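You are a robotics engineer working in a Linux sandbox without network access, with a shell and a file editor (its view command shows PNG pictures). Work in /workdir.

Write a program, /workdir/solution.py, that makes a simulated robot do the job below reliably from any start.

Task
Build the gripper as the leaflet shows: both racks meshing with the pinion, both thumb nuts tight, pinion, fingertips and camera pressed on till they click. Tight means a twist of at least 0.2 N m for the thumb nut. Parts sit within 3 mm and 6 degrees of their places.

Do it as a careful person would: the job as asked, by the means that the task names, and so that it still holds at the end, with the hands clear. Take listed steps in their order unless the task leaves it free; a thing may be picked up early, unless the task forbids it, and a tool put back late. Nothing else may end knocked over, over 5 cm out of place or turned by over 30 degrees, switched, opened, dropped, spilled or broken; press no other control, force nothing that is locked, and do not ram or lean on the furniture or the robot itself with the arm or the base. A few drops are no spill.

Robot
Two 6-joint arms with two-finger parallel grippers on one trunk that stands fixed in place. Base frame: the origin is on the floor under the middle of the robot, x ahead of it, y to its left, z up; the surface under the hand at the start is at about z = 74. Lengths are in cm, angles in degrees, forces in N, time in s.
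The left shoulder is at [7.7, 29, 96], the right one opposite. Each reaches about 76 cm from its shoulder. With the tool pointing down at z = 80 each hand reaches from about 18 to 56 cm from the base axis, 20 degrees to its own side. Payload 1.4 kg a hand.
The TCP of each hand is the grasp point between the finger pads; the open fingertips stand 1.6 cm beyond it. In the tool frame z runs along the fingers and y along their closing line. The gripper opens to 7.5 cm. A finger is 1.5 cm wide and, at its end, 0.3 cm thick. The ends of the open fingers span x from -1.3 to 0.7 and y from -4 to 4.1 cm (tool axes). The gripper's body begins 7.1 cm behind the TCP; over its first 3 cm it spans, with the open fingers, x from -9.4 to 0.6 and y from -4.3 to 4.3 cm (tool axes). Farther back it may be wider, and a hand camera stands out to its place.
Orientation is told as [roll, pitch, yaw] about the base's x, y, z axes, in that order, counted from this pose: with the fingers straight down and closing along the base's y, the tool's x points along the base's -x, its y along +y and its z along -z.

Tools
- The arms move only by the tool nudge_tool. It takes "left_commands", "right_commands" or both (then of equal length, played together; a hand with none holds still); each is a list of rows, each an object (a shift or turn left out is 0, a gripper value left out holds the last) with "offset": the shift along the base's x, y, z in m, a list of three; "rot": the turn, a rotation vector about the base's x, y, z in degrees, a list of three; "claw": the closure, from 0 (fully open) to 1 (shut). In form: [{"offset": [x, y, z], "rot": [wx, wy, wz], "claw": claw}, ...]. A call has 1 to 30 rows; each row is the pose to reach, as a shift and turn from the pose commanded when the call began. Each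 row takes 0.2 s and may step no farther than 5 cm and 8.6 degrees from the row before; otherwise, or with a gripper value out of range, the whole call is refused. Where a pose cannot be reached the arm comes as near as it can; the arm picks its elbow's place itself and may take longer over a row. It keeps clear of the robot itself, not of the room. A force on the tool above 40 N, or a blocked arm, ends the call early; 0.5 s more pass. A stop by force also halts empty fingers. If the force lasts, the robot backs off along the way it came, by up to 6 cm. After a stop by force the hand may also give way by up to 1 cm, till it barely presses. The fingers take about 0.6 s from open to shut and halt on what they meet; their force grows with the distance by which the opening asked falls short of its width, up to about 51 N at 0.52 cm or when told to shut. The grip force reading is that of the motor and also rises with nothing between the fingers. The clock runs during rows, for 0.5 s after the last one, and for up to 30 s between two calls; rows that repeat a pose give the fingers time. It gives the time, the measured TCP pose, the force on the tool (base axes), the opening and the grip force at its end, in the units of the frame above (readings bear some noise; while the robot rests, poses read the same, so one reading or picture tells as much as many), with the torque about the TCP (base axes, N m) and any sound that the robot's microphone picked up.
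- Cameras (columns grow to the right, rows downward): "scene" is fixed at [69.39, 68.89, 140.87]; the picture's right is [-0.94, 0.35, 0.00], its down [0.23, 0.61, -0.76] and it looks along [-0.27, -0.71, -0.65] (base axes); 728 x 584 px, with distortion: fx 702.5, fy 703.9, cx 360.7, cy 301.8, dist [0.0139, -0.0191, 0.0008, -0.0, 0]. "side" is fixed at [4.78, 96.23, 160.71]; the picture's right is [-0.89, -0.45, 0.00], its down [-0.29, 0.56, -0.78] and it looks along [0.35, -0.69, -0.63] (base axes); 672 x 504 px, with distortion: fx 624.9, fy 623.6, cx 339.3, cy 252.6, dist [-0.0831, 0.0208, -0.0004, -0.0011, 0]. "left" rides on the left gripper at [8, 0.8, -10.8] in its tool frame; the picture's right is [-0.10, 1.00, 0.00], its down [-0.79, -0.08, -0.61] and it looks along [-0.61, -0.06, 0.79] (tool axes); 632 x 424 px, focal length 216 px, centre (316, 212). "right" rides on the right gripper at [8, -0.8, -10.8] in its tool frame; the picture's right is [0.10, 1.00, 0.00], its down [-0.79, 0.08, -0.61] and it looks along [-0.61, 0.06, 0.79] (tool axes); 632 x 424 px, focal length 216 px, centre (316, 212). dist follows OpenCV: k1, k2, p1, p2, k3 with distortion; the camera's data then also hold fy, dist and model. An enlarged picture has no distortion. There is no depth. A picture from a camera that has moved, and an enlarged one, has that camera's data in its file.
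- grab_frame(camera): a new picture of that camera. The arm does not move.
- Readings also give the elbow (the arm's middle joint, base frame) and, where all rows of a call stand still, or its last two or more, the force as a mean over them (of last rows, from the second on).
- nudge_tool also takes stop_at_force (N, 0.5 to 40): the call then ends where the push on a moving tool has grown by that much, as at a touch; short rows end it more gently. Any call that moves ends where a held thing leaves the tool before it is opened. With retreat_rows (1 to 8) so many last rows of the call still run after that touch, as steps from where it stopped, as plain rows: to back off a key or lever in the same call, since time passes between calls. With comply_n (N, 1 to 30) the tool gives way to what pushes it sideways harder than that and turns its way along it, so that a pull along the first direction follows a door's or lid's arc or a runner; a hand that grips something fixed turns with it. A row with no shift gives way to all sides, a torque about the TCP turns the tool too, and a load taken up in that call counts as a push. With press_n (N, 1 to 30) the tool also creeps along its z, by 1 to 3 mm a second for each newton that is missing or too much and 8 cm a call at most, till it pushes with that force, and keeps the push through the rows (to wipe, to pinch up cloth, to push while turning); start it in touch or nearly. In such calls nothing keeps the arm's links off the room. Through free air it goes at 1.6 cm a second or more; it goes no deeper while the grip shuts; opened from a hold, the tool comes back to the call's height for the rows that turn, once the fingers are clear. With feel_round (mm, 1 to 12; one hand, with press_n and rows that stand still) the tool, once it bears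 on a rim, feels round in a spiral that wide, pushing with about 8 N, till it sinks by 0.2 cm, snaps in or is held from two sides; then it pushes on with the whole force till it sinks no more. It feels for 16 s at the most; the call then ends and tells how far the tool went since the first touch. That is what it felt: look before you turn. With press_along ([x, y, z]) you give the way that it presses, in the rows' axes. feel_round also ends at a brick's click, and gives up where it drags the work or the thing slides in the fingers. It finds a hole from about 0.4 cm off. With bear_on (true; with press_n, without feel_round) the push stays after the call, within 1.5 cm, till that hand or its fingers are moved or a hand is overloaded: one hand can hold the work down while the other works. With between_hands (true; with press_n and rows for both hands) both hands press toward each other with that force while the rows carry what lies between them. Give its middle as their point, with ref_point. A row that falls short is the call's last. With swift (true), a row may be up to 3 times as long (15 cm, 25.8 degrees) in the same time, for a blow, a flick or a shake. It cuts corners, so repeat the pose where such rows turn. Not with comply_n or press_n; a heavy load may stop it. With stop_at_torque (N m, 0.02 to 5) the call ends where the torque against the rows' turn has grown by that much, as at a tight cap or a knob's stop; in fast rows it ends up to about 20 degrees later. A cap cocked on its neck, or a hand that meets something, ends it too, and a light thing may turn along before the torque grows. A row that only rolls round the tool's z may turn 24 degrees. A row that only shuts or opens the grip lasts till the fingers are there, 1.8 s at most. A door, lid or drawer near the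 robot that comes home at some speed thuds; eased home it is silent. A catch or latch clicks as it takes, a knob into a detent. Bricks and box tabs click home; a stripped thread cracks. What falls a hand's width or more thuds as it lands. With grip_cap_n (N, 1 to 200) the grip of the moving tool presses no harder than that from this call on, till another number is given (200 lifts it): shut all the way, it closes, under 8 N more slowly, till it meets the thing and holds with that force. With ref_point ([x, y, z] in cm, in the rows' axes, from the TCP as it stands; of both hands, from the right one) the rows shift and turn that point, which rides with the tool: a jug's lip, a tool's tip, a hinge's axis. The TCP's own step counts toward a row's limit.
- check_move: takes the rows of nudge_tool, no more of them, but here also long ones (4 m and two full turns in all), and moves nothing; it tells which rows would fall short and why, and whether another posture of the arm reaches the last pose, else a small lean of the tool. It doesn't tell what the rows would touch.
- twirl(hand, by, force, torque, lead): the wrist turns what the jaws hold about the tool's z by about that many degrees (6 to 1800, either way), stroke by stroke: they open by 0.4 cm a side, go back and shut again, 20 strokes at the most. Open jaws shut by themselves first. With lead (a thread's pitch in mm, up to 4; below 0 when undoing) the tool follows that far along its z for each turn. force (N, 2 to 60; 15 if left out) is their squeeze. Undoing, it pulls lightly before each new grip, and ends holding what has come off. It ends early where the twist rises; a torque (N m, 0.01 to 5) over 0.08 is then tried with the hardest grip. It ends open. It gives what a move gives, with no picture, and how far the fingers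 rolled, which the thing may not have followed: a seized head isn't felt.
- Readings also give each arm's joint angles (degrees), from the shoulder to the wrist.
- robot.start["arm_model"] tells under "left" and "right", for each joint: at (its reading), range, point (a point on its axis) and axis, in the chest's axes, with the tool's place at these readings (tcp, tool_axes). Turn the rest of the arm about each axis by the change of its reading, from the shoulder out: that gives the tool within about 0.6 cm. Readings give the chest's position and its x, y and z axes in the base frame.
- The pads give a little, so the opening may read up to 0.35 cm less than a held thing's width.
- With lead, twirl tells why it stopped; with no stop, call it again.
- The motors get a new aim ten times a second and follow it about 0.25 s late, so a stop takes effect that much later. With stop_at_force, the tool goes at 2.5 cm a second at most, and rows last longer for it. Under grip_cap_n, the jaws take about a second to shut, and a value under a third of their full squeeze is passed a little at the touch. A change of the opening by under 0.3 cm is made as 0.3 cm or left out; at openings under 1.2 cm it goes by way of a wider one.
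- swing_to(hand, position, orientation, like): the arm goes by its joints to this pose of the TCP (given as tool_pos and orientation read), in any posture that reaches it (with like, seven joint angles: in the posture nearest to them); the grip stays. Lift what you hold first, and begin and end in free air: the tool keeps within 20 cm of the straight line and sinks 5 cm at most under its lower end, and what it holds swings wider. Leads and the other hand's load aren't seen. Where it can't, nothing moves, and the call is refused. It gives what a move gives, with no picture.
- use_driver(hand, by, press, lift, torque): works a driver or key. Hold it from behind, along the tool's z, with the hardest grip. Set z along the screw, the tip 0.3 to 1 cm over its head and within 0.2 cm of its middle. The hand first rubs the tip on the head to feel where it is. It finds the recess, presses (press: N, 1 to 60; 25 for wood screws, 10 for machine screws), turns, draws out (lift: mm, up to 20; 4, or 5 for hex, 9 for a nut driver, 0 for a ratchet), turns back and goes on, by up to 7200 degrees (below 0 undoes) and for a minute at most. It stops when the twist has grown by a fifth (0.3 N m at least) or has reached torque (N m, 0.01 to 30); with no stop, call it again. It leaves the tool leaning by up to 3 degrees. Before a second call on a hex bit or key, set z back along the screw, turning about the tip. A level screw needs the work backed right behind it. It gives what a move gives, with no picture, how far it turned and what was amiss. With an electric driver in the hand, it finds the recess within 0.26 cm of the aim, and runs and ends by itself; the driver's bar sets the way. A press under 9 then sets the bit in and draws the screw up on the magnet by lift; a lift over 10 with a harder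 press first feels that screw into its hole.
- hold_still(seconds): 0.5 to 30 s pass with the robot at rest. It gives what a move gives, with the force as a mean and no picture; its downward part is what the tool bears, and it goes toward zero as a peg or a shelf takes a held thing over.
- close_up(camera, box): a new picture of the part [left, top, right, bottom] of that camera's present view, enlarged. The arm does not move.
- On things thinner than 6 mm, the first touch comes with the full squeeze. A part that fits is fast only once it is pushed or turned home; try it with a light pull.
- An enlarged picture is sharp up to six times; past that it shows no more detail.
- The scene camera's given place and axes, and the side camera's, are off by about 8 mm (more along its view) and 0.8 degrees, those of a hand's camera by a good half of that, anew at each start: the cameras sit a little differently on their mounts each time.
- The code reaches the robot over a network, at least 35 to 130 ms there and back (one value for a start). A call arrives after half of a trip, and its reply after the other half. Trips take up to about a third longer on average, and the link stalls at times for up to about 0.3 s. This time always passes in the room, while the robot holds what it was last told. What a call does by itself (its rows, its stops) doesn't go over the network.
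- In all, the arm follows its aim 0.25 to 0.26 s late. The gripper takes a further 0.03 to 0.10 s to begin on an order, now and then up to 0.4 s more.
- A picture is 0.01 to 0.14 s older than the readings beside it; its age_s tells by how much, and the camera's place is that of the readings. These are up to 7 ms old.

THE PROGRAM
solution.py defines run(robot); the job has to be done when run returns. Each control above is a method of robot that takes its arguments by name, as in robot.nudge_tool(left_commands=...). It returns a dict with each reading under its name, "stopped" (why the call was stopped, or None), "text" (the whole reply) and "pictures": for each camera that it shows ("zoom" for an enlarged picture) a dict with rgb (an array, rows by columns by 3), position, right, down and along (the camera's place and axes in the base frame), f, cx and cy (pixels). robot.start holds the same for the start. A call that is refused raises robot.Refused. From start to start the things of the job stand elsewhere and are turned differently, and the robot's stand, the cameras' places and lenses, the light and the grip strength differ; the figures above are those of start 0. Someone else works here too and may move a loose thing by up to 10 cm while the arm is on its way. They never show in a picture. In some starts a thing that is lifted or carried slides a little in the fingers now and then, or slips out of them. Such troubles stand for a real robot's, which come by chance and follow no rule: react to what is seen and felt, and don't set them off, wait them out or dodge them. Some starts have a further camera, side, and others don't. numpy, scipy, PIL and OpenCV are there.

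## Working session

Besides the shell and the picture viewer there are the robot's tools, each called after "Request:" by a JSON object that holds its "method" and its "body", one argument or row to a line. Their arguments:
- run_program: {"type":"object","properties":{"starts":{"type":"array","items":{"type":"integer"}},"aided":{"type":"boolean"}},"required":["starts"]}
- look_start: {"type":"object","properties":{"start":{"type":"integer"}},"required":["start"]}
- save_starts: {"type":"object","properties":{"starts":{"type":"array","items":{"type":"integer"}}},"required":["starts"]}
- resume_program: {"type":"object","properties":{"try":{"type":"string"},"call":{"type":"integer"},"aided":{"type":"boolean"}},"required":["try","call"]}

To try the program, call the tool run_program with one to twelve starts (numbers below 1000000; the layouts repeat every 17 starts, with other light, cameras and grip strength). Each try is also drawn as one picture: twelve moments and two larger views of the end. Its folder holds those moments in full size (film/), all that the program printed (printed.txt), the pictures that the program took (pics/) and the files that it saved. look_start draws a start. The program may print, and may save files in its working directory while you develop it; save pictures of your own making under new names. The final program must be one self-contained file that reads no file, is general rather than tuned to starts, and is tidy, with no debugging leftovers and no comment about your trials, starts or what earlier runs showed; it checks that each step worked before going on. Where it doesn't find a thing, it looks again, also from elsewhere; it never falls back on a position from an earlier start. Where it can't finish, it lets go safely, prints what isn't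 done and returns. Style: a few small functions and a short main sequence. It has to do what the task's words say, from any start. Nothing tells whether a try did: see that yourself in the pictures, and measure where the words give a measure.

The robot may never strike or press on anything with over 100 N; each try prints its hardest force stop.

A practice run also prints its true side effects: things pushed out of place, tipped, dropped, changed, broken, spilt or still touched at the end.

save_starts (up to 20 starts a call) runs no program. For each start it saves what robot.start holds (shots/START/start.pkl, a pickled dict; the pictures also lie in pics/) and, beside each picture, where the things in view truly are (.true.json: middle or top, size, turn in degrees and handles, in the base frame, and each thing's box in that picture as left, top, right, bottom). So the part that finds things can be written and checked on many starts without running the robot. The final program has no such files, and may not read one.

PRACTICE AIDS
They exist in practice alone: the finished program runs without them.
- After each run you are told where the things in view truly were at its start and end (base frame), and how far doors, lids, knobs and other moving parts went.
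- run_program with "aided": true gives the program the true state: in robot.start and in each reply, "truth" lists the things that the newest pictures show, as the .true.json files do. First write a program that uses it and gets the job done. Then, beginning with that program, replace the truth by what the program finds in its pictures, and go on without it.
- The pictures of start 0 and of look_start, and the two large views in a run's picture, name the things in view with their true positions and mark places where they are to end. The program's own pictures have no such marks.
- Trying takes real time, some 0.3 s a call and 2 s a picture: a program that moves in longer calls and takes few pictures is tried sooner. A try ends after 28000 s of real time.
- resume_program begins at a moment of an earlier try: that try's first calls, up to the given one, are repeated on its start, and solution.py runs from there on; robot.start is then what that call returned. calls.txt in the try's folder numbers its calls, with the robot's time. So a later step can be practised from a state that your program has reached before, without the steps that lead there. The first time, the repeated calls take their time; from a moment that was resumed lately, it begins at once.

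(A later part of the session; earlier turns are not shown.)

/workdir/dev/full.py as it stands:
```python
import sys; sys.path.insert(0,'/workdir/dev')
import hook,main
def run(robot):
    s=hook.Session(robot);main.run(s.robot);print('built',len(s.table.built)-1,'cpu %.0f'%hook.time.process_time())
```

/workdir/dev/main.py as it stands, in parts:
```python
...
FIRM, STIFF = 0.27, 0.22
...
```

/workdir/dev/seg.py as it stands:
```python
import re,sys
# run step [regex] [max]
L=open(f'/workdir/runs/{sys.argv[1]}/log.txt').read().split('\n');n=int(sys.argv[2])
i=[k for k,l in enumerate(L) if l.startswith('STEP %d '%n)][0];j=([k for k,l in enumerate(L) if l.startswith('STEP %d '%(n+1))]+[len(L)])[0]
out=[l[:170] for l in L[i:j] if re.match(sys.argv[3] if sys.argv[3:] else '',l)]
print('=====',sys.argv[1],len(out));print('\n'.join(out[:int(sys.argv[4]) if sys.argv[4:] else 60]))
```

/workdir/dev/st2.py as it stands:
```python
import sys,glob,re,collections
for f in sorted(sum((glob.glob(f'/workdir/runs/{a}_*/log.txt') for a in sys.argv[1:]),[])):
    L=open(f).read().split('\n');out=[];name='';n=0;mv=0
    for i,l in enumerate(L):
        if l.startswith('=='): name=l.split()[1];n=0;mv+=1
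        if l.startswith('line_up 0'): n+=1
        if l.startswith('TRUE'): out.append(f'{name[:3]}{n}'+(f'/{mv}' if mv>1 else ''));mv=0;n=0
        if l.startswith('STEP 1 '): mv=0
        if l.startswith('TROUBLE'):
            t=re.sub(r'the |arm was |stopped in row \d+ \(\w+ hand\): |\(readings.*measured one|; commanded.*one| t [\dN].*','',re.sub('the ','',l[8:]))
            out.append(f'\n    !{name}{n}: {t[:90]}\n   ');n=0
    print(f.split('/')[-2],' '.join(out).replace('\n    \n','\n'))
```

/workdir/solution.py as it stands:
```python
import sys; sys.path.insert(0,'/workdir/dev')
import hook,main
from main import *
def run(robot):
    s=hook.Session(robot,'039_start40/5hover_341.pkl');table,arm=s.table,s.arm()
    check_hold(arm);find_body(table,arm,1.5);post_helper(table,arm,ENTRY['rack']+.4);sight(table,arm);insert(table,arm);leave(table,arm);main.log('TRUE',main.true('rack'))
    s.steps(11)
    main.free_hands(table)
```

```bash
cd /workdir; grep -E "sink|press|TROUBLE|stroke|==|TRUE|again" runs/041_start40/log.txt | cut -c1-230
```

```text
sink [-2.2 1.9 4.8 0.9 1.0 0.1]
press 5 [ 2.6 -3.1 -0. ] [-2.0, 2.2, 2.6] 
sink [-0.4 -0.4 -0.1 0.2 0.8 0.7]
TRUE (0.36 -1.77 foot 2.7 top 7.5 yaw -180 tilt 0) (-0.44 1.64 foot 2.7 top 7.5 yaw 0 tilt 0) body [33.7, 2.0, 77.8] 40.0
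== spacer left 1 w 1.4 at [36. 17. 75.] lean 0 0
sink [-0.3 0.2 37.8 0.3 1.4 0.2]
sink [-0.1 0.4 -0.2 0.1 0.6 0.1]
TRUE (5.18 -0.07 foot 3.2 top 5.5 yaw -163 tilt 0) body [33.7, 2.0, 77.8] 40.0
== spacer left 1 w 1.4 at [50.  3. 75.] lean -1 0
sink [-0.1 0.4 38.5 0.7 0.5 -0.1]
sink [-0.1 0.7 0.3 2.2 -0.2 -0.2]
TRUE (-5.20 0.02 foot 3.2 top 5.5 yaw 91 tilt 0) (5.18 -0.07 foot 3.2 top 5.5 yaw -163 tilt 0) body [33.7, 2.0, 77.8] 40.0
== cover right 1 w 5.8 at [44. -7. 76.] lean 20 20
sink [-0.7 -0.4 14.6 -1.1 0.4 -0.0]
sink [-0.7 0.1 0.4 -0.2 -0.2 0.1]
TRUE (-0.09 0.04 foot 5.5 top 6.2 yaw 0 tilt 0) body [33.7, 2.0, 77.8] 40.0
== nut right 1 w 2.5 at [ 37. -17.  75.] lean 1 -1
sink [-0.4 -0.3 3.7 -0.8 0.9 -0.4]
press 5 [ 0.  0. -0.] [-4.0, -3.2, 6.2] 
sink [0.2 -0.0 0.4 -0.6 0.4 -0.5]
TRUE (5.24 0.01 foot 6.8 top 8.1 yaw 141 tilt 0) body [33.7, 1.9, 77.8] 40.0
stroke [0.07 0.09 0.13 0.07 0.08 0.11] usual 0.12 gap 2.36 [2.0, -1.9, 16.9] (5.18 -0.07 foot 6.7 top 8.0 yaw -37 tilt 0) body [33.7, 2.0, 77.8] 40.0
stroke [0.08 0.09 0.12 0.1  0.13 0.1 ] usual 0.09 gap 2.36 [1.8, -3.1, 17.0] (5.24 0.01 foot 6.7 top 8.0 yaw 147 tilt 0) body [33.6, 2.1, 77.8] 40.0
stroke [0.08 0.08 0.08 0.1  0.11 0.06] usual 0.1 gap 2.36 [2.1, -1.9, 16.8] (5.25 0.05 foot 6.6 top 7.9 yaw -27 tilt 0) body [33.6, 2.1, 77.8] 41.0
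stroke [0.1  0.11 0.09 0.08 0.11 0.08] usual 0.09 gap 2.36 [1.9, -2.5, 18.0] (5.19 0.03 foot 6.6 top 7.9 yaw 160 tilt 0) body [33.6, 2.2, 77.8] 42.0
stroke [0.09 0.09 0.09 0.09 0.08 0.1 ] usual 0.09 gap 2.33 [3.6, -2.8, 17.2] (5.20 -0.06 foot 6.5 top 7.8 yaw -17 tilt 0) body [33.5, 2.3, 77.8] 43.0
stroke [0.12 0.07 0.07 0.13 0.08 0.1 ] usual 0.09 gap 2.33 [3.2, -2.0, 17.3] (5.13 0.01 foot 6.5 top 7.8 yaw 168 tilt 0) body [33.5, 2.4, 77.8] 43.0
stroke [0.1  0.1  0.09 0.11 0.09 0.11] usual 0.09 gap 2.36 [3.2, -3.7, 16.1] (5.22 -0.01 foot 6.4 top 7.7 yaw -8 tilt 0) body [33.4, 2.5, 77.8] 44.0
stroke [0.08 0.11 0.06 0.11 0.09 0.07] usual 0.09 gap 2.36 [4.1, -3.0, 17.8] (5.23 0.04 foot 6.4 top 7.7 yaw 179 tilt 0) body [33.4, 2.5, 77.8] 45.0
stroke [0.06 0.09 0.07 0.09 0.1  0.13] usual 0.09 gap 2.36 [4.2, -2.5, 17.0] (5.16 0.11 foot 6.3 top 7.6 yaw 5 tilt 0) body [33.4, 2.6, 77.8] 45.0
stroke [0.08 0.09 0.06 0.1  0.11 0.15] usual 0.09 gap 2.33 [3.6, -3.4, 17.0] (5.25 -0.05 foot 6.3 top 7.6 yaw -168 tilt 0) body [33.3, 2.7, 77.8] 46.0
stroke [0.08 0.09 0.11 0.08 0.1  0.06] usual 0.09 gap 2.33 [2.4, -2.3, 17.8] (5.20 -0.07 foot 6.3 top 7.6 yaw 17 tilt 0) body [33.3, 2.8, 77.8] 47.0
stroke [0.11 0.1  0.1  0.11 0.12 0.1  0.09 0.1  0.07 0.04 0.11 0.12] usual 0.09 gap 2.36 [3.7, -1.4, 17.3] (5.13 0.00 foot 6.2 top 7.5 yaw -157 tilt 0) body [33.3, 2.9, 77.8] 47.0
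stroke [0.09 0.05 0.11 0.12 0.2  0.35 0.42] usual 0.09 gap 2.33 [-2.4, 3.1, 15.0] (5.22 -0.02 foot 6.2 top 7.5 yaw 122 tilt 0) body [33.3, 3.0, 77.8] 48.0
== nut left 2 w 2.5 at [64.  5. 75.] lean 40 40
== nut left 1 w 2.5 at [33. -6. 75.] lean 0 0
sink [0.7 -0.1 0.7 0.2 0.3 0.0]
TRUE (5.22 -0.02 foot 6.2 top 7.5 yaw 122 tilt 0) (-5.20 -0.11 foot 6.8 top 8.1 yaw -105 tilt 0) body [33.2, 3.1, 77.8] 48.0
stroke [0.08 0.09 0.09 0.1  0.11 0.11] usual 0.09 gap 2.36 [1.6, -1.9, 18.8] (5.22 -0.02 foot 6.2 top 7.5 yaw 122 tilt 0) (-5.19 0.03 foot 6.7 top 8.0 yaw 77 tilt 0) body [33.2, 3.1, 77.8] 48.0
stroke [0.1  0.11 0.1  0.13 0.12 0.08] usual 0.09 gap 2.36 [1.2, -3.0, 17.0] (5.22 -0.02 foot 6.2 top 7.5 yaw 122 tilt 0) (-5.19 0.03 foot 6.7 top 8.0 yaw -100 tilt 0) body [33.2, 3.1, 77.8] 48.0
stroke [0.08 0.09 0.11 0.08 0.11 0.14] usual 0.1 gap 2.36 [1.7, -2.6, 19.1] (5.20 0.07 foot 6.2 top 7.5 yaw 122 tilt 0) (-5.20 -0.06 foot 6.6 top 7.9 yaw 85 tilt 0) body [33.2, 3.1, 77.8] 47.0
stroke [0.09 0.12 0.07 0.13 0.12 0.07] usual 0.1 gap 2.33 [1.8, -2.8, 17.2] (5.13 0.00 foot 6.2 top 7.5 yaw 122 tilt 0) (-5.27 0.01 foot 6.6 top 7.9 yaw -90 tilt 0) body [33.2, 3.2, 77.8] 47.0
stroke [0.07 0.09 0.08 0.07 0.05 0.11] usual 0.1 gap 2.33 [0.8, -2.5, 18.1] (5.20 -0.07 foot 6.2 top 7.5 yaw 122 tilt 0) (-5.20 -0.06 foot 6.5 top 7.8 yaw 93 tilt 0) body [33.1, 3.2, 77.8] 47.0
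stroke [0.06 0.07 0.08 0.07 0.07 0.08] usual 0.09 gap 2.33 [0.2, -2.8, 17.8] (5.20 -0.07 foot 6.2 top 7.5 yaw 122 tilt 0) (-5.20 0.08 foot 6.5 top 7.8 yaw -86 tilt 0) body [33.1, 3.2, 77.8] 47.0
stroke [0.07 0.12 0.07 0.1  0.07 0.11] usual 0.09 gap 2.33 [0.9, 0.1, 17.3] (5.18 0.02 foot 6.2 top 7.5 yaw 123 tilt 0) (-5.22 -0.01 foot 6.4 top 7.7 yaw 95 tilt 0) body [33.1, 3.2, 77.8] 46.0
stroke [0.09 0.05 0.11 0.1  0.11 0.09] usual 0.09 gap 2.33 [0.9, -2.3, 17.4] (5.18 0.02 foot 6.2 top 7.5 yaw 122 tilt 0) (-5.15 0.06 foot 6.4 top 7.7 yaw -84 tilt 0) body [33.1, 3.2, 77.8] 46.0
stroke [0.1  0.07 0.07 0.1  0.09 0.13] usual 0.09 gap 2.33 [0.4, -0.3, 15.9] (5.25 -0.05 foot 6.2 top 7.5 yaw 122 tilt 0) (-5.22 -0.01 foot 6.3 top 7.6 yaw 95 tilt 0) body [33.0, 3.3, 77.8] 46.0
stroke [0.1  0.1  0.04 0.13 0.12 0.09] usual 0.09 gap 2.33 [-1.1, -1.9, 17.9] (5.25 -0.05 foot 6.2 top 7.5 yaw 122 tilt 0) (-5.15 0.06 foot 6.3 top 7.6 yaw -82 tilt 0) body [33.0, 3.3, 77.8] 46.0
stroke [0.06 0.1  0.09 0.11 0.14 0.07] usual 0.09 gap 2.36 [0.0, -1.7, 18.0] (5.23 0.04 foot 6.2 top 7.5 yaw 122 tilt 0) (-5.23 0.04 foot 6.2 top 7.5 yaw 100 tilt 0) body [33.0, 3.3, 77.8] 45.0
stroke [0.07 0.07 0.06 0.09 0.08 0.11 0.08 0.04 0.11 0.1  0.08 0.09] usual 0.09 gap 2.36 [0.7, -2.5, 17.5] (5.23 -0.10 foot 6.2 top 7.5 yaw 122 tilt 0) (-5.23 0.04 foot 6.2 top 7.5 yaw -78 tilt 0) body [32.9, 3.4, 77.8] 45.0
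stroke [0.08 0.17 0.3  0.4 ] usual 0.09 gap 2.39 [-1.5, 2.8, 13.9] (5.22 -0.01 foot 6.2 top 7.5 yaw 122 tilt 0) (-5.18 0.02 foot 6.2 top 7.5 yaw -127 tilt 0) body [32.9, 3.4, 77.8] 44.0
stroke [0.41] usual 0.09 gap 2.33 [-4.0, 1.2, 15.0] (5.15 0.06 foot 6.2 top 7.5 yaw 122 tilt 0) (-5.25 -0.05 foot 6.2 top 7.5 yaw -127 tilt 0) body [32.9, 3.5, 77.8] 44.0
```

```bash
cd /workdir && cp dev/full.py solution.py
```

```text
(no output)
```

Request:
{"method": "run_program", "body": {
  "starts": [35,36,37,41,42,44,46,47,48,49,50,51],
  "aided": true
}}

```text
start 35: the program ran to its end; ended at 2084 s after 1487 calls; force stops 0; side effects: none; picture: runs/042_start35/film.png
truly, at the start (base frame, cm): gripper body middle [42.8, 17.0, 77.8], turned -23.0 degrees; servo middle [57.5, 26.6, 76.2], turned -172.0 degrees; ball bearing middle [39.0, 35.4, 75.5], turned -63.0 degrees; cover plate middle [44.3, 2.2, 75.7], turned 10.0 degrees; gear rack middle [52.0, 33.6, 76.4], turned -144.0 degrees; black spacer middle [31.4, 4.0, 75.1], turned -82.0 degrees; gripper finger middle [50.6, -13.6, 77.0], turned -89.0 degrees; gear rack middle [27.7, 25.5, 76.4], turned -65.0 degrees; black spacer middle [53.9, 45.4, 75.1], turned -179.0 degrees; gripper finger middle [56.6, 11.3, 77.0], turned -57.0 degrees; brass pinion middle [49.5, 42.4, 74.9], turned -126.0 degrees; thumb nut middle [51.6, -8.4, 74.6], turned 66.0 degrees; rubber fingertip middle [40.1, -6.1, 74.7], turned -31.0 degrees; thumb nut middle [32.1, 18.8, 74.6], turned 87.0 degrees; rubber fingertip middle [62.5, -4.7, 74.7], turned -56.0 degrees; wrist camera middle [58.5, 35.1, 74.8], turned 56.0 degrees
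truly, at the end (base frame, cm): gripper body middle [40.7, 13.8, 77.8], turned 173.0 degrees; servo middle [39.6, 13.0, 76.7], turned 173.0 degrees; ball bearing middle [40.6, 12.9, 79.7], turned 175.0 degrees; cover plate middle [40.7, 12.9, 79.8], turned -7.0 degrees; gear rack middle [40.7, 11.1, 79.1], turned 174.0 degrees; black spacer middle [35.5, 13.5, 78.3], turned 136.0 degrees; gripper finger middle [42.6, 11.7, 83.2], turned 174.0 degrees; gear rack middle [40.3, 14.6, 79.1], turned -7.0 degrees; black spacer middle [45.8, 12.2, 78.3], turned 57.0 degrees; gripper finger middle [38.4, 14.0, 83.2], turned -8.0 degrees; brass pinion middle [40.6, 12.8, 79.3], turned 83.0 degrees; thumb nut middle [45.8, 12.2, 80.8], turned -83.0 degrees; rubber fingertip middle [38.3, 13.1, 85.4], turned -8.0 degrees; thumb nut middle [35.5, 13.4, 80.8], turned -104.0 degrees; rubber fingertip middle [42.7, 12.6, 85.4], turned -6.0 degrees; wrist camera middle [41.1, 16.7, 77.4], turned -8.0 degrees
built 15 cpu 123

start 36: the program ran to its end; ended at 2415 s after 1643 calls; force stops 0; side effects: none; picture: runs/042_start36/film.png
truly, at the start (base frame, cm): gripper body middle [42.4, 6.4, 77.8], turned 95.0 degrees; servo middle [19.2, 18.3, 76.2], turned -134.0 degrees; ball bearing middle [31.4, 20.1, 75.5], turned -87.0 degrees; cover plate middle [37.6, -13.4, 75.7], turned 21.0 degrees; gear rack middle [37.7, 26.6, 76.4], turned -72.0 degrees; black spacer middle [22.4, -8.3, 75.1], turned -41.0 degrees; gripper finger middle [28.2, 4.6, 77.0], turned -169.0 degrees; gear rack middle [27.2, 15.8, 76.4], turned -179.0 degrees; black spacer middle [44.2, 32.2, 75.1], turned -70.0 degrees; gripper finger middle [35.1, -30.2, 77.0], turned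 83.0 degrees; brass pinion middle [37.1, 16.9, 74.9], turned 140.0 degrees; thumb nut middle [22.5, 8.3, 74.6], turned 122.0 degrees; rubber fingertip middle [51.4, -12.7, 74.7], turned -119.0 degrees; thumb nut middle [28.3, -1.3, 74.6], turned -4.0 degrees; rubber fingertip middle [17.6, -4.4, 74.7], turned -50.0 degrees; wrist camera middle [50.6, -4.8, 74.8], turned -73.0 degrees
truly, at the end (base frame, cm): gripper body middle [38.3, 6.7, 77.8], turned -122.0 degrees; servo middle [38.5, 5.3, 76.7], turned -121.0 degrees; ball bearing middle [39.1, 6.2, 79.7], turned -97.0 degrees; cover plate middle [39.1, 6.3, 79.8], turned 58.0 degrees; gear rack middle [40.7, 5.6, 79.1], turned -121.0 degrees; black spacer middle [36.4, 1.8, 78.3], turned -162.0 degrees; gripper finger middle [37.0, 4.7, 83.2], turned 58.0 degrees; gear rack middle [37.3, 6.7, 79.1], turned 58.0 degrees; black spacer middle [41.8, 10.6, 78.3], turned -160.0 degrees; gripper finger middle [40.8, 7.6, 83.2], turned -121.0 degrees; brass pinion middle [39.1, 6.2, 79.3], turned 149.0 degrees; thumb nut middle [41.8, 10.6, 80.8], turned 64.0 degrees; rubber fingertip middle [51.4, -12.7, 74.7], turned -119.0 degrees; thumb nut middle [36.4, 1.8, 80.8], turned -161.0 degrees; rubber fingertip middle [17.6, -4.4, 74.7], turned -50.0 degrees; wrist camera middle [50.6, -4.8, 74.8], turned -73.0 degrees
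Not done, since there is no way to bring the tip to its seat: tip, tip, camera
built 12 cpu 154

start 37: the program ran to its end; ended at 2299 s after 1688 calls; force stops 0; side effects: none; picture: runs/042_start37/film.png
truly, at the start (base frame, cm): gripper body middle [29.1, -3.1, 77.8], turned -94.0 degrees; servo middle [23.4, 22.1, 76.2], turned -11.0 degrees; ball bearing middle [37.3, 13.3, 75.5], turned -68.0 degrees; cover plate middle [42.1, -6.7, 75.7], turned 34.0 degrees; gear rack middle [42.4, 21.3, 76.4], turned -175.0 degrees; black spacer middle [56.1, 12.2, 75.1], turned 57.0 degrees; gripper finger middle [56.9, -6.6, 77.0], turned -38.0 degrees; gear rack middle [46.6, 4.9, 76.4], turned -59.0 degrees; black spacer middle [39.8, 7.1, 75.1], turned -128.0 degrees; gripper finger middle [23.3, -21.5, 77.0], turned -14.0 degrees; brass pinion middle [21.3, 4.4, 74.9], turned -50.0 degrees; thumb nut middle [35.4, -23.9, 74.6], turned -3.0 degrees; rubber fingertip middle [55.6, -21.0, 74.7], turned -36.0 degrees; thumb nut middle [22.5, 14.2, 74.6], turned -106.0 degrees; rubber fingertip middle [35.6, -16.3, 74.7], turned -98.0 degrees; wrist camera middle [35.2, 18.9, 74.8], turned 2.0 degrees
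truly, at the end (base frame, cm): gripper body middle [35.4, 29.8, 77.8], turned -177.0 degrees; servo middle [34.4, 28.8, 76.7], turned -177.0 degrees; ball bearing middle [35.4, 28.9, 79.7], turned -172.0 degrees; cover plate middle [35.4, 28.9, 79.8], turned 3.0 degrees; gear rack middle [34.8, 30.6, 79.1], turned 3.0 degrees; black spacer middle [40.6, 29.2, 78.3], turned 58.0 degrees; gripper finger middle [33.1, 29.6, 83.2], turned 3.0 degrees; gear rack middle [35.8, 27.2, 79.1], turned -177.0 degrees; black spacer middle [30.2, 28.6, 78.3], turned 130.0 degrees; gripper finger middle [37.5, 28.1, 83.2], turned -176.0 degrees; brass pinion middle [35.4, 28.9, 79.3], turned -64.0 degrees; thumb nut middle [40.6, 29.2, 80.8], turned -29.0 degrees; rubber fingertip middle [37.5, 29.0, 85.4], turned 4.0 degrees; thumb nut middle [30.2, 28.6, 80.8], turned -158.0 degrees; rubber fingertip middle [33.1, 28.7, 85.4], turned -177.0 degrees; wrist camera middle [35.2, 32.8, 77.4], turned 2.0 degrees
built 15 cpu 138

start 41: the program ran to its end; ended at 2206 s after 1642 calls; force stops 1, the hardest at 40 N; side effects: none; picture: runs/042_start41/film.png
truly, at the start (base frame, cm): gripper body middle [39.0, 20.5, 77.8], turned 119.0 degrees; servo middle [28.2, 40.9, 76.2], turned 92.0 degrees; ball bearing middle [27.2, 31.7, 75.5], turned -65.0 degrees; cover plate middle [36.2, 6.9, 75.7], turned -2.0 degrees; gear rack middle [46.7, 39.1, 76.4], turned 62.0 degrees; black spacer middle [38.5, 45.3, 75.1], turned -174.0 degrees; gripper finger middle [54.9, 15.6, 77.0], turned -87.0 degrees; gear rack middle [56.4, 37.1, 76.4], turned -87.0 degrees; black spacer middle [49.8, 23.1, 75.1], turned -166.0 degrees; gripper finger middle [57.1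, -8.0, 77.0], turned -55.0 degrees; brass pinion middle [40.1, 53.4, 74.9], turned 79.0 degrees; thumb nut middle [23.3, 23.2, 74.6], turned -121.0 degrees; rubber fingertip middle [39.9, -11.5, 74.7], turned -160.0 degrees; thumb nut middle [21.5, 18.0, 74.6], turned 17.0 degrees; rubber fingertip middle [31.5, -7.1, 74.7], turned -28.0 degrees; wrist camera middle [46.1, 31.9, 74.8], turned 101.0 degrees
truly, at the end (base frame, cm): gripper body middle [37.2, 18.7, 77.8], turned 176.0 degrees; servo middle [36.1, 17.8, 76.7], turned 176.0 degrees; ball bearing middle [37.1, 17.8, 79.7], turned 127.0 degrees; cover plate middle [37.2, 17.7, 79.8], turned -4.0 degrees; gear rack middle [36.8, 19.6, 79.1], turned -4.0 degrees; black spacer middle [42.3, 17.4, 78.3], turned -177.0 degrees; gripper finger middle [34.9, 18.8, 83.2], turned -6.0 degrees; gear rack middle [37.3, 16.0, 79.1], turned 177.0 degrees; black spacer middle [32.0, 18.1, 78.3], turned 59.0 degrees; gripper finger middle [39.1, 16.8, 83.2], turned 177.0 degrees; brass pinion middle [37.1, 17.8, 79.3], turned -72.0 degrees; thumb nut middle [32.0, 18.1, 80.8], turned 1.0 degrees; rubber fingertip middle [39.2, 17.7, 85.4], turned -4.0 degrees; thumb nut middle [42.3, 17.5, 80.8], turned 63.0 degrees; rubber fingertip middle [34.8, 18.0, 85.4], turned -5.0 degrees; wrist camera middle [37.4, 21.7, 77.4], turned -5.0 degrees
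built 15 cpu 155

start 42: the program ran to its end; ended at 2151 s after 1648 calls; force stops 0; side effects: none; picture: runs/042_start42/film.png
truly, at the start (base frame, cm): gripper body middle [37.3, 6.3, 77.8], turned 4.0 degrees; servo middle [27.3, 41.9, 76.2], turned -148.0 degrees; ball bearing middle [36.4, 27.1, 75.5], turned -89.0 degrees; cover plate middle [34.9, -5.3, 75.7], turned -28.0 degrees; gear rack middle [44.6, 34.0, 76.4], turned 119.0 degrees; black spacer middle [43.9, 28.3, 75.1], turned 85.0 degrees; gripper finger middle [49.1, 19.6, 77.0], turned 173.0 degrees; gear rack middle [30.6, 17.2, 76.4], turned -115.0 degrees; black spacer middle [59.5, 41.2, 75.1], turned 173.0 degrees; gripper finger middle [31.0, -16.3, 77.0], turned -160.0 degrees; brass pinion middle [44.2, 20.6, 74.9], turned -44.0 degrees; thumb nut middle [49.9, -26.1, 74.6], turned 84.0 degrees; rubber fingertip middle [34.8, -27.2, 74.7], turned -103.0 degrees; thumb nut middle [53.1, -8.0, 74.6], turned 50.0 degrees; rubber fingertip middle [47.8, -13.5, 74.7], turned 111.0 degrees; wrist camera middle [38.6, 17.4, 74.8], turned 110.0 degrees
truly, at the end (base frame, cm): gripper body middle [36.9, 7.2, 77.8], turned 4.0 degrees; servo middle [37.8, 8.3, 76.7], turned 4.0 degrees; ball bearing middle [36.8, 8.2, 79.7], turned -89.0 degrees; cover plate middle [36.8, 8.2, 79.8], turned 4.0 degrees; gear rack middle [36.2, 9.9, 79.1], turned 4.0 degrees; black spacer middle [42.0, 8.5, 78.3], turned 88.0 degrees; gripper finger middle [39.0, 7.5, 83.2], turned -175.0 degrees; gear rack middle [37.3, 6.5, 79.1], turned -176.0 degrees; black spacer middle [31.7, 7.8, 78.3], turned 56.0 degrees; gripper finger middle [34.5, 9.0, 83.2], turned 4.0 degrees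; brass pinion middle [36.8, 8.2, 79.3], turned -41.0 degrees; thumb nut middle [31.7, 7.8, 80.8], turned 15.0 degrees; rubber fingertip middle [34.5, 8.1, 85.4], turned 4.0 degrees; thumb nut middle [42.0, 8.5, 80.8], turned 143.0 degrees; rubber fingertip middle [38.9, 8.4, 85.4], turned -175.0 degrees; wrist camera middle [37.1, 4.2, 77.4], turned 5.0 degrees
built 15 cpu 138

start 44: the program ran to its end; ended at 2146 s after 1569 calls; force stops 0; side effects: none; picture: runs/042_start44/film.png
truly, at the start (base frame, cm): gripper body middle [32.2, 25.4, 77.8], turned -71.0 degrees; servo middle [50.2, 50.8, 76.2], turned -139.0 degrees; ball bearing middle [22.8, 31.1, 75.5], turned -110.0 degrees; cover plate middle [40.3, 3.6, 75.7], turned 6.0 degrees; gear rack middle [28.6, 49.4, 76.4], turned 83.0 degrees; black spacer middle [24.1, 57.7, 75.1], turned -144.0 degrees; gripper finger middle [57.6, 2.7, 77.0], turned -30.0 degrees; gear rack middle [48.4, 31.2, 76.4], turned 40.0 degrees; black spacer middle [17.5, 16.0, 75.1], turned -112.0 degrees; gripper finger middle [29.5, 4.5, 77.0], turned 173.0 degrees; brass pinion middle [22.4, 11.6, 74.9], turned 79.0 degrees; thumb nut middle [38.7, 14.8, 74.6], turned 175.0 degrees; rubber fingertip middle [20.3, -1.3, 74.7], turned 109.0 degrees; thumb nut middle [55.1, -2.6, 74.6], turned 112.0 degrees; rubber fingertip middle [24.6, -4.1, 74.7], turned -149.0 degrees; wrist camera middle [46.1, 41.3, 74.8], turned 98.0 degrees
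truly, at the end (base frame, cm): gripper body middle [34.8, -9.0, 77.8], turned 20.0 degrees; servo middle [35.4, -7.7, 76.7], turned 20.0 degrees; ball bearing middle [34.4, -8.1, 79.7], turned 153.0 degrees; cover plate middle [34.4, -8.1, 79.8], turned 20.0 degrees; gear rack middle [33.4, -6.6, 79.1], turned 21.0 degrees; black spacer middle [29.5, -9.8, 78.3], turned 7.0 degrees; gripper finger middle [32.0, -8.1, 83.2], turned 21.0 degrees; gear rack middle [35.3, -9.6, 79.1], turned -160.0 degrees; black spacer middle [39.3, -6.3, 78.3], turned -47.0 degrees; gripper finger middle [36.7, -8.2, 83.2], turned -160.0 degrees; brass pinion middle [34.4, -8.1, 79.3], turned 20.0 degrees; thumb nut middle [29.6, -9.8, 80.8], turned -24.0 degrees; rubber fingertip middle [32.3, -8.9, 85.4], turned -158.0 degrees; thumb nut middle [39.3, -6.3, 80.8], turned -45.0 degrees; rubber fingertip middle [36.4, -7.4, 85.4], turned 20.0 degrees; wrist camera middle [35.8, -11.8, 77.4], turned -158.0 degrees
built 15 cpu 134

start 46: the program ran to its end; ended at 2613 s after 2014 calls; force stops 0; side effects: none; picture: runs/042_start46/film.png
truly, at the start (base frame, cm): gripper body middle [47.0, 14.3, 77.8], turned -103.0 degrees; servo middle [50.1, 2.9, 76.2], turned 3.0 degrees; ball bearing middle [51.3, 26.4, 75.5], turned -129.0 degrees; cover plate middle [43.2, -4.7, 75.7], turned 15.0 degrees; gear rack middle [63.5, 27.2, 76.4], turned -146.0 degrees; black spacer middle [45.6, 26.7, 75.1], turned -96.0 degrees; gripper finger middle [60.4, -16.2, 77.0], turned -115.0 degrees; gear rack middle [52.7, 41.1, 76.4], turned 88.0 degrees; black spacer middle [64.3, 38.0, 75.1], turned -102.0 degrees; gripper finger middle [57.0, 9.1, 77.0],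 turned 75.0 degrees; brass pinion middle [34.8, 35.4, 74.9], turned -8.0 degrees; thumb nut middle [54.3, -4.9, 74.6], turned -159.0 degrees; rubber fingertip middle [29.7, -14.6, 74.7], turned 62.0 degrees; thumb nut middle [38.1, 19.7, 74.6], turned -83.0 degrees; rubber fingertip middle [61.9, -24.5, 74.7], turned -132.0 degrees; wrist camera middle [29.1, 16.7, 74.8], turned 65.0 degrees
truly, at the end (base frame, cm): gripper body middle [46.0, 14.6, 77.8], turned -93.0 degrees; servo middle [46.9, 13.6, 76.7], turned -94.0 degrees; ball bearing middle [46.9, 14.6, 79.7], turned -115.0 degrees; cover plate middle [46.9, 14.6, 79.8], turned 87.0 degrees; gear rack middle [45.2, 14.3, 79.1], turned 87.0 degrees; black spacer middle [46.7, 9.4, 78.3], turned -97.0 degrees; gripper finger middle [47.8, 16.8, 83.2], turned -93.0 degrees; gear rack middle [48.6, 14.9, 79.1], turned -93.0 degrees; black spacer middle [47.3, 19.7, 78.3], turned 81.0 degrees; gripper finger middle [45.9, 12.5, 83.2], turned 87.0 degrees; thumb nut middle [47.3, 19.8, 80.8], turned 168.0 degrees; rubber fingertip middle [46.7, 12.5, 85.4], turned 88.0 degrees; thumb nut middle [46.7, 9.4, 80.8], turned -104.0 degrees; rubber fingertip middle [46.9, 16.8, 85.4], turned 86.0 degrees; wrist camera middle [43.0, 14.8, 77.4], turned 86.0 degrees
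built 15 cpu 193

start 47: the program ran to its end; ended at 2413 s after 1659 calls; force stops 0; side effects: none; picture: runs/042_start47/film.png
truly, at the start (base frame, cm): gripper body middle [53.5, 33.5, 77.8], turned 110.0 degrees; servo middle [25.5, 25.1, 76.2], turned 70.0 degrees; ball bearing middle [39.8, 21.7, 75.5], turned -77.0 degrees; cover plate middle [47.8, -6.3, 75.7], turned -31.0 degrees; gear rack middle [46.3, 15.4, 76.4], turned -87.0 degrees; black spacer middle [27.5, 40.2, 75.1], turned 74.0 degrees; gripper finger middle [44.5, -21.6, 77.0], turned -172.0 degrees; gear rack middle [31.3, 29.6, 76.4], turned -94.0 degrees; black spacer middle [34.8, 16.1, 75.1], turned -83.0 degrees; gripper finger middle [36.5, -27.0, 77.0], turned 78.0 degrees; brass pinion middle [48.5, 3.6, 74.9], turned 6.0 degrees; thumb nut middle [31.4, 3.9, 74.6], turned -174.0 degrees; rubber fingertip middle [29.2, -23.2, 74.7], turned 151.0 degrees; thumb nut middle [36.1, 8.0, 74.6], turned 99.0 degrees; rubber fingertip middle [25.6, -9.1, 74.7], turned -152.0 degrees; wrist camera middle [22.0, 4.2, 74.8], turned 40.0 degrees
truly, at the end (base frame, cm): gripper body middle [36.7, -33.6, 77.8], turned -4.0 degrees; servo middle [37.8, -32.7, 76.7], turned -4.0 degrees; ball bearing middle [36.8, -32.6, 79.7], turned -85.0 degrees; cover plate middle [36.7, -32.6, 79.8], turned -4.0 degrees; gear rack middle [37.0, -34.4, 79.1], turned 176.0 degrees; black spacer middle [31.6, -32.2, 78.3], turned -37.0 degrees; gripper finger middle [34.5, -31.5, 83.2], turned -4.0 degrees; gear rack middle [36.4, -30.8, 79.1], turned -4.0 degrees; black spacer middle [41.9, -33.0, 78.3], turned 4.0 degrees; gripper finger middle [38.8, -33.7, 83.2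], turned 177.0 degrees; brass pinion middle [36.8, -32.6, 79.3], turned -4.0 degrees; thumb nut middle [42.0, -33.0, 80.8], turned 7.0 degrees; rubber fingertip middle [38.8, -32.8, 85.4], turned -3.0 degrees; thumb nut middle [31.6, -32.2, 80.8], turned 152.0 degrees; rubber fingertip middle [34.5, -32.4, 85.4], turned -4.0 degrees; wrist camera middle [36.5, -36.5, 77.4], turned 178.0 degrees
built 15 cpu 157

start 48: the program ran to its end; ended at 2269 s after 1866 calls; force stops 0; side effects: none; picture: runs/042_start48/film.png
truly, at the start (base frame, cm): gripper body middle [49.6, 21.1, 77.8], turned -97.0 degrees; servo middle [62.0, 17.7, 76.2], turned 172.0 degrees; ball bearing middle [33.5, 28.3, 75.5], turned -87.0 degrees; cover plate middle [48.7, 8.9, 75.7], turned -1.0 degrees; gear rack middle [58.6, 39.6, 76.4], turned -168.0 degrees; black spacer middle [47.3, 52.2, 75.1], turned 34.0 degrees; gripper finger middle [67.8, -8.8, 77.0], turned 169.0 degrees; gear rack middle [36.4, 43.5, 76.4], turned 22.0 degrees; black spacer middle [36.5, 34.2, 75.1], turned 104.0 degrees; gripper finger middle [55.8, -2.8, 77.0], turned -23.0 degrees; brass pinion middle [41.3, 23.4, 74.9], turned -145.0 degrees; thumb nut middle [32.2, 15.4, 74.6], turned -11.0 degrees; rubber fingertip middle [62.9, 1.7, 74.7], turned -107.0 degrees; thumb nut middle [59.7, 27.3, 74.6], turned -57.0 degrees; rubber fingertip middle [43.6, -15.6, 74.7], turned -33.0 degrees; wrist camera middle [43.1, 47.9, 74.8], turned 57.0 degrees
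truly, at the end (base frame, cm): gripper body middle [37.4, -1.4, 77.8], turned 135.0 degrees; servo middle [36.0, -1.4, 76.7], turned 135.0 degrees; ball bearing middle [36.8, -2.1, 79.7], turned 121.0 degrees; cover plate middle [36.7, -2.0, 79.8], turned -45.0 degrees; gear rack middle [35.8, -3.6, 79.1], turned 135.0 degrees; black spacer middle [40.4, -5.7, 78.3], turned 155.0 degrees; gripper finger middle [37.6, -4.3, 83.2], turned 135.0 degrees; gear rack middle [37.6, -0.6, 79.1], turned -45.0 degrees; black spacer middle [33.1, 1.6, 78.3], turned -41.0 degrees; gripper finger middle [35.7, 0.0, 83.2], turned -45.0 degrees; brass pinion middle [36.7, -2.1, 79.3], turned 46.0 degrees; thumb nut middle [33.0, 1.6, 80.8], turned -52.0 degrees; rubber fingertip middle [38.2, -3.7, 85.4], turned -45.0 degrees; thumb nut middle [40.4, -5.8, 80.8], turned 110.0 degrees; rubber fingertip middle [35.1, -0.6, 85.4], turned 135.0 degrees; wrist camera middle [39.5, 0.7, 77.4], turned 136.0 degrees
built 15 cpu 151

start 49: the program ran to its end; ended at 2083 s after 1629 calls; force stops 0; side effects: none; picture: runs/042_start49/film.png
truly, at the start (base frame, cm): gripper body middle [56.9, 15.0, 77.8], turned 0.0 degrees; servo middle [59.2, 23.8, 76.2], turned -37.0 degrees; ball bearing middle [37.8, 31.1, 75.5], turned -107.0 degrees; cover plate middle [62.1, 3.2, 75.7], turned 14.0 degrees; gear rack middle [34.5, 25.0, 76.4], turned -172.0 degrees; black spacer middle [66.2, 30.2, 75.1], turned -98.0 degrees; gripper finger middle [57.5, -21.2, 77.0], turned 57.0 degrees; gear rack middle [47.8, 25.5, 76.4], turned 27.0 degrees; black spacer middle [35.8, 36.2, 75.1], turned -138.0 degrees; gripper finger middle [56.2, -8.3, 77.0], turned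 98.0 degrees; brass pinion middle [32.8, 6.3, 74.9], turned 44.0 degrees; thumb nut middle [38.4, 13.3, 74.6], turned 24.0 degrees; rubber fingertip middle [43.1, 0.6, 74.7], turned 102.0 degrees; thumb nut middle [48.2, -9.7, 74.6], turned 166.0 degrees; rubber fingertip middle [49.7, -18.3, 74.7], turned 95.0 degrees; wrist camera middle [44.1, 36.3, 74.8], turned 74.0 degrees
truly, at the end (base frame, cm): gripper body middle [35.4, -9.5, 77.8], turned 43.0 degrees; servo middle [35.5, -8.2, 76.7], turned 43.0 degrees; ball bearing middle [34.8, -8.9, 79.7], turned -47.0 degrees; cover plate middle [34.8, -8.8, 79.8], turned 43.0 degrees; gear rack middle [36.2, -9.9, 79.1], turned -137.0 degrees; black spacer middle [31.0, -12.4, 78.3], turned 169.0 degrees; gripper finger middle [32.5, -9.8, 83.2], turned 43.0 degrees; gear rack middle [33.2, -7.9, 79.1], turned 43.0 degrees; black spacer middle [38.6, -5.3, 78.3], turned -81.0 degrees; gripper finger middle [36.9, -8.1, 83.2], turned -137.0 degrees; brass pinion middle [34.8, -8.9, 79.3], turned 88.0 degrees; thumb nut middle [31.0, -12.4, 80.8], turned -11.0 degrees; rubber fingertip middle [36.3, -7.4, 85.4], turned -137.0 degrees; thumb nut middle [38.6, -5.3, 80.8], turned -176.0 degrees; rubber fingertip middle [33.1, -10.4, 85.4], turned -136.0 degrees; wrist camera middle [37.5, -11.7, 77.4], turned -137.0 degrees
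built 15 cpu 143

start 50: the program ran to its end; ended at 3036 s after 2510 calls; force stops 0; side effects: none; picture: runs/042_start50/film.png
truly, at the start (base frame, cm): gripper body middle [39.9, 4.9, 77.8], turned 7.0 degrees; servo middle [52.8, 12.7, 76.2], turned -10.0 degrees; ball bearing middle [21.1, 10.5, 75.5], turned -73.0 degrees; cover plate middle [43.7, -9.4, 75.7], turned -13.0 degrees; gear rack middle [32.0, 29.3, 76.4], turned -52.0 degrees; black spacer middle [48.8, 27.5, 75.1], turned 114.0 degrees; gripper finger middle [37.1, -39.5, 77.0], turned 16.0 degrees; gear rack middle [41.5, 15.8, 76.4], turned -122.0 degrees; black spacer middle [58.3, 35.4, 75.1], turned 132.0 degrees; gripper finger middle [27.6, -4.8, 77.0], turned 115.0 degrees; brass pinion middle [53.2, 6.2, 74.9], turned -73.0 degrees; thumb nut middle [21.5, 16.2, 74.6], turned -28.0 degrees; rubber fingertip middle [28.9, 14.7, 74.7], turned 94.0 degrees; thumb nut middle [34.1, 13.4, 74.6], turned 71.0 degrees; rubber fingertip middle [48.1, -30.7, 74.7], turned 129.0 degrees; wrist camera middle [42.0, 23.7, 74.8], turned -105.0 degrees
truly, at the end (base frame, cm): gripper body middle [32.4, -19.1, 77.8], turned -20.0 degrees; servo middle [33.6, -18.6, 76.7], turned -19.0 degrees; ball bearing middle [32.7, -18.3, 79.7], turned 153.0 degrees; cover plate middle [32.8, -18.3, 79.8], turned -20.0 degrees; gear rack middle [32.9, -16.5, 79.1], turned -19.0 degrees; black spacer middle [37.6, -19.9, 78.3], turned -55.0 degrees; gripper finger middle [30.8, -16.7, 83.2], turned -20.0 degrees; gear rack middle [32.4, -20.0, 79.1], turned 160.0 degrees; gripper finger middle [34.4, -19.8, 83.2], turned 161.0 degrees; brass pinion middle [32.7, -18.2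, 79.3], turned 48.0 degrees; thumb nut middle [27.9, -16.5, 80.8], turned -97.0 degrees; rubber fingertip middle [30.5, -17.5, 85.4], turned -19.0 degrees; thumb nut middle [37.7, -20.0, 80.8], turned 19.0 degrees; rubber fingertip middle [34.6, -19.0, 85.4], turned -19.0 degrees; wrist camera middle [31.4, -21.9, 77.4], turned 161.0 degrees
built 15 cpu 204

start 51: the program ran to its end; ended at 2208 s after 1526 calls; force stops 0; side effects: none; picture: runs/042_start51/film.png
truly, at the start (base frame, cm): gripper body middle [48.7, 13.6, 77.8], turned -6.0 degrees; servo middle [28.4, 26.9, 76.2], turned 175.0 degrees; ball bearing middle [43.9, 23.8, 75.5], turned -61.0 degrees; cover plate middle [42.3, -5.3, 75.7], turned 12.0 degrees; gear rack middle [62.2, 8.8, 76.4], turned 173.0 degrees; black spacer middle [62.6, 23.6, 75.1], turned 83.0 degrees; gripper finger middle [44.4, -17.9, 77.0], turned 67.0 degrees; gear rack middle [38.5, 37.7, 76.4], turned 85.0 degrees; black spacer middle [48.1, 28.9, 75.1], turned -94.0 degrees; gripper finger middle [56.6, -5.5, 77.0], turned 88.0 degrees; brass pinion middle [32.0, 0.2, 74.9], turned -159.0 degrees; thumb nut middle [34.0, 10.2, 74.6], turned -147.0 degrees; rubber fingertip middle [37.2, -14.3, 74.7], turned -119.0 degrees; thumb nut middle [63.0, -6.7, 74.6], turned 66.0 degrees; rubber fingertip middle [47.9, -31.1, 74.7], turned -46.0 degrees; wrist camera middle [38.3, 20.6, 74.8], turned 76.0 degrees
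truly, at the end (base frame, cm): gripper body middle [36.6, -23.5, 77.8], turned -24.0 degrees; servo middle [37.9, -23.0, 76.7], turned -24.0 degrees; ball bearing middle [37.0, -22.7, 79.7], turned -76.0 degrees; cover plate middle [37.0, -22.6, 79.8], turned -24.0 degrees; gear rack middle [36.6, -24.4, 79.1], turned 156.0 degrees; black spacer middle [41.7, -24.7, 78.3], turned -137.0 degrees; gripper finger middle [38.5, -24.4, 83.2], turned 157.0 degrees; gear rack middle [37.3, -20.9, 79.1], turned -24.0 degrees; gripper finger middle [35.2, -21.0, 83.2], turned -25.0 degrees; brass pinion middle [37.0, -22.6, 79.3], turned 156.0 degrees; thumb nut middle [32.3, -20.5, 80.8], turned -27.0 degrees; rubber fingertip middle [38.8, -23.6, 85.4], turned -24.0 degrees; thumb nut middle [41.8, -24.7, 80.8], turned -149.0 degrees; rubber fingertip middle [34.9, -21.8, 85.4], turned -25.0 degrees; wrist camera middle [35.4, -26.2, 77.4], turned 155.0 degrees
built 15 cpu 125
```

```bash
cd /workdir; python3 dev/st2.py 042 2>&1 | cut -c1-200; ls runs/042_start50 | grep -v pkl | head -30; for s in runs/042_*; do echo -n "$(grep -c snap $s/log.txt)/$(grep -c 'heard: snap' $s/log.txt) "; done; echo; grep -h "heard" runs/042_*/log.txt | sed 's/#[0-9]* //' | sort | uniq -c
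```

```text
042_start35 ser1 pin1 bea1 rac1 rac1 spa1 spa1 cov1 nut1 nut1/2 fin1 fin1/2 tip1/2 tip1/2 cam1/2
042_start36 
    !servo0: left stopped: held thing left tool call 139
    ser1/3 pin1 bea1 rac1 rac3 spa1 spa1 cov1 nut1 nut1 fin1 fin1/2 
    !tip0: tip is not where it was call 1479
    !tip0: tip is not where it was call 1504
    !tip0: tip is not where it was call 1529
    !tip0: tip is not where it was call 1557
    !tip0: tip is not where it was call 1585
    !tip0: tip is not where it was call 1613
    !tip0: there is no way to bring tip to its seat call 1639
   
042_start37 ser1/2 pin1 bea1 rac1 rac1 spa1 spa1 cov1 nut1 nut1/2 fin1/2 fin1/2 tip1/2 tip1/2 cam2/2
042_start41 ser1 pin1 bea1 rac1 rac1 spa1 spa1 cov1 nut1 nut1 fin1 fin1/2 tip1/2 
    !tip0: left stopped: force on tool passed its limit at 40 N  call 1339
    tip1/5 cam6/2
042_start42 ser1/2 pin1 bea1 rac1 rac1 spa1 spa1 cov1 nut1 nut1 fin1 fin1 
    !tip0: right arm cannot reach call 1264
    tip1/4 tip1/2 cam1/3
042_start44 ser1 pin1 bea1 rac1 rac1 spa1/2 spa1 cov1 nut1 nut1 fin1 fin1/2 tip1/2 
    !tip0: tip is not where it was call 1364
    tip1/4 cam1/2
042_start46 
    !servo0: left stopped: held thing left tool call 117
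    ser1/3 pin1 bea1 rac1/2 rac1 spa1 spa1 cov1 nut1 nut1/2 fin1 fin1/2 
    !tip7: tip does not go home call 1701
    tip1/6 tip1/2 cam1/3
042_start47 ser1/2 pin1 bea1/2 rac1/2 rac1/2 spa1 
    !spacer0: spacer is not where it was call 516
    spa1/3 cov1 nut1 nut1 fin1 fin1 tip1/3 
    !tip0: tip is not where it was call 1319
    tip1/4 
    !camera7: camera does not go home call 1547
    cam2/2
042_start48 ser1 pin1 bea1 rac7 rac1 spa1 spa1 
    !cover0: cover is not where it was call 779
    cov1/2 nut1 nut1 fin1 fin1/2 tip1/2 tip1/3 cam1/3
042_start49 ser1 pin1 bea1 rac1 rac1 spa1 spa1 cov1 nut1 nut1 fin1 fin1 tip1/3 tip1/3 cam3/2
042_start50 ser1/2 pin1/2 bea1 rac1/2 
    !rack7: rack does not go home call 712
    !rack7: rack does not go home call 982
    !rack0: right stopped: out of reach call 1006
    rac2/5 spa1/2 spa1 cov1 nut1 nut1 fin1 fin1 tip1/3 tip2/3 
    !camera0: camera is not where it was call 2384
    cam1/4
042_start51 ser1/2 pin1 bea1/2 rac1/2 rac1/2 spa1/2 spa1/2 cov1 nut1/2 nut1 fin1 fin1/2 tip1/2 tip1/2 cam1/2
calls.txt
film
film.png
fits1006.jpg
fits2384.jpg
fits712.jpg
fits982.jpg
log.txt
pics
printed.txt
replies.txt
solution.py
8/4 2/1 8/4 8/4 8/4 8/4 8/4 8/4 8/4 8/4 8/4 8/4 
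     45 stopped: None heard: snap
      1 stopped: stopped in row 5 (left hand): the force on the tool passed its limit at 40 N (the readings are from after the stop); the commanded pose is now the measured one heard: None
      1 stopped: stopped in row 6 (left hand): the held thing left the tool; the commanded pose is now the measured one heard: thud
      1 stopped: stopped in row 7 (left hand): the held thing left the tool; the commanded pose is now the measured one heard: None
```

```bash
cd /workdir && python3 dev/seg.py 042_start36 13 '.' 70 | cut -c1-170
```

```text
===== 042_start36 28
STEP 13 call 1476 t 1954.0 real 3107 cpu 124
== tip left 3 w 2.28 at [18. -5. 75.] lean -10 -10
pick 0.0 [-5.3 14.0 -0.0 0.0 0.0 0.3]
TROUBLE the tip is not where it was call 1479 t 1968.0
identify [17.5 -4.3 74.8] 3.47 [('tip', 4.0), ('tip', 3.8)]
identify [17.8 -4.3 74.9] 3.47 [('tip', 0.6), ('tip', 0.6)]
== tip right 3 w 2.28 at [18. -4. 75.] lean -10 -10
pick 0.12 [-16.8 6.9 0.1 -0.0 -0.0 -0.6]
TROUBLE the tip is not where it was call 1504 t 2057.9
identify [17.4 -4.2 74.8] 3.51 [('tip', 3.9), ('tip', 3.8)]
identify [17.8 -4.3 74.8] 3.51 [('tip', 0.9), ('tip', 0.6)]
== tip right 3 w 2.28 at [18. -4. 75.] lean -21 -20
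pick 0.15 [20.1 -3.3 -0.2 0.0 -0.0 -2.9]
TROUBLE the tip is not where it was call 1529 t 2147.2
identify [17.2 -4.2 74.8] 3.37 [('tip', 6.8), ('tip', 6.8)]
== tip right 3 w 2.28 at [18. -4. 75.] lean -10 -10
pick 0.13 [4.5 19.5 -0.0 0.0 0.0 -0.9]
TROUBLE the tip is not where it was call 1557 t 2211.6
identify [17.2 -4.  74.8] 3.65 [('tip', 6.9), ('tip', 6.9)]
== tip right 3 w 2.28 at [18. -4. 75.] lean -20 -20
pick 0.13 [21.2 -7.5 0.1 -0.0 0.0 -3.4]
TROUBLE the tip is not where it was call 1585 t 2279.1
identify [17.2 -4.2 74.8] 3.42 [('tip', 6.6), ('tip', 6.6)]
== tip right 3 w 2.28 at [18. -4. 75.] lean -10 -10
pick 0.11 [18.3 -6.7 -0.3 -0.0 0.0 -1.0]
TROUBLE the tip is not where it was call 1613 t 2345.0
identify [17.2 -4.1 74.8] 3.69 [('tip', 6.6), ('tip', 6.6)]
TROUBLE there is no way to bring the tip to its seat call 1639 t 2400.4
```

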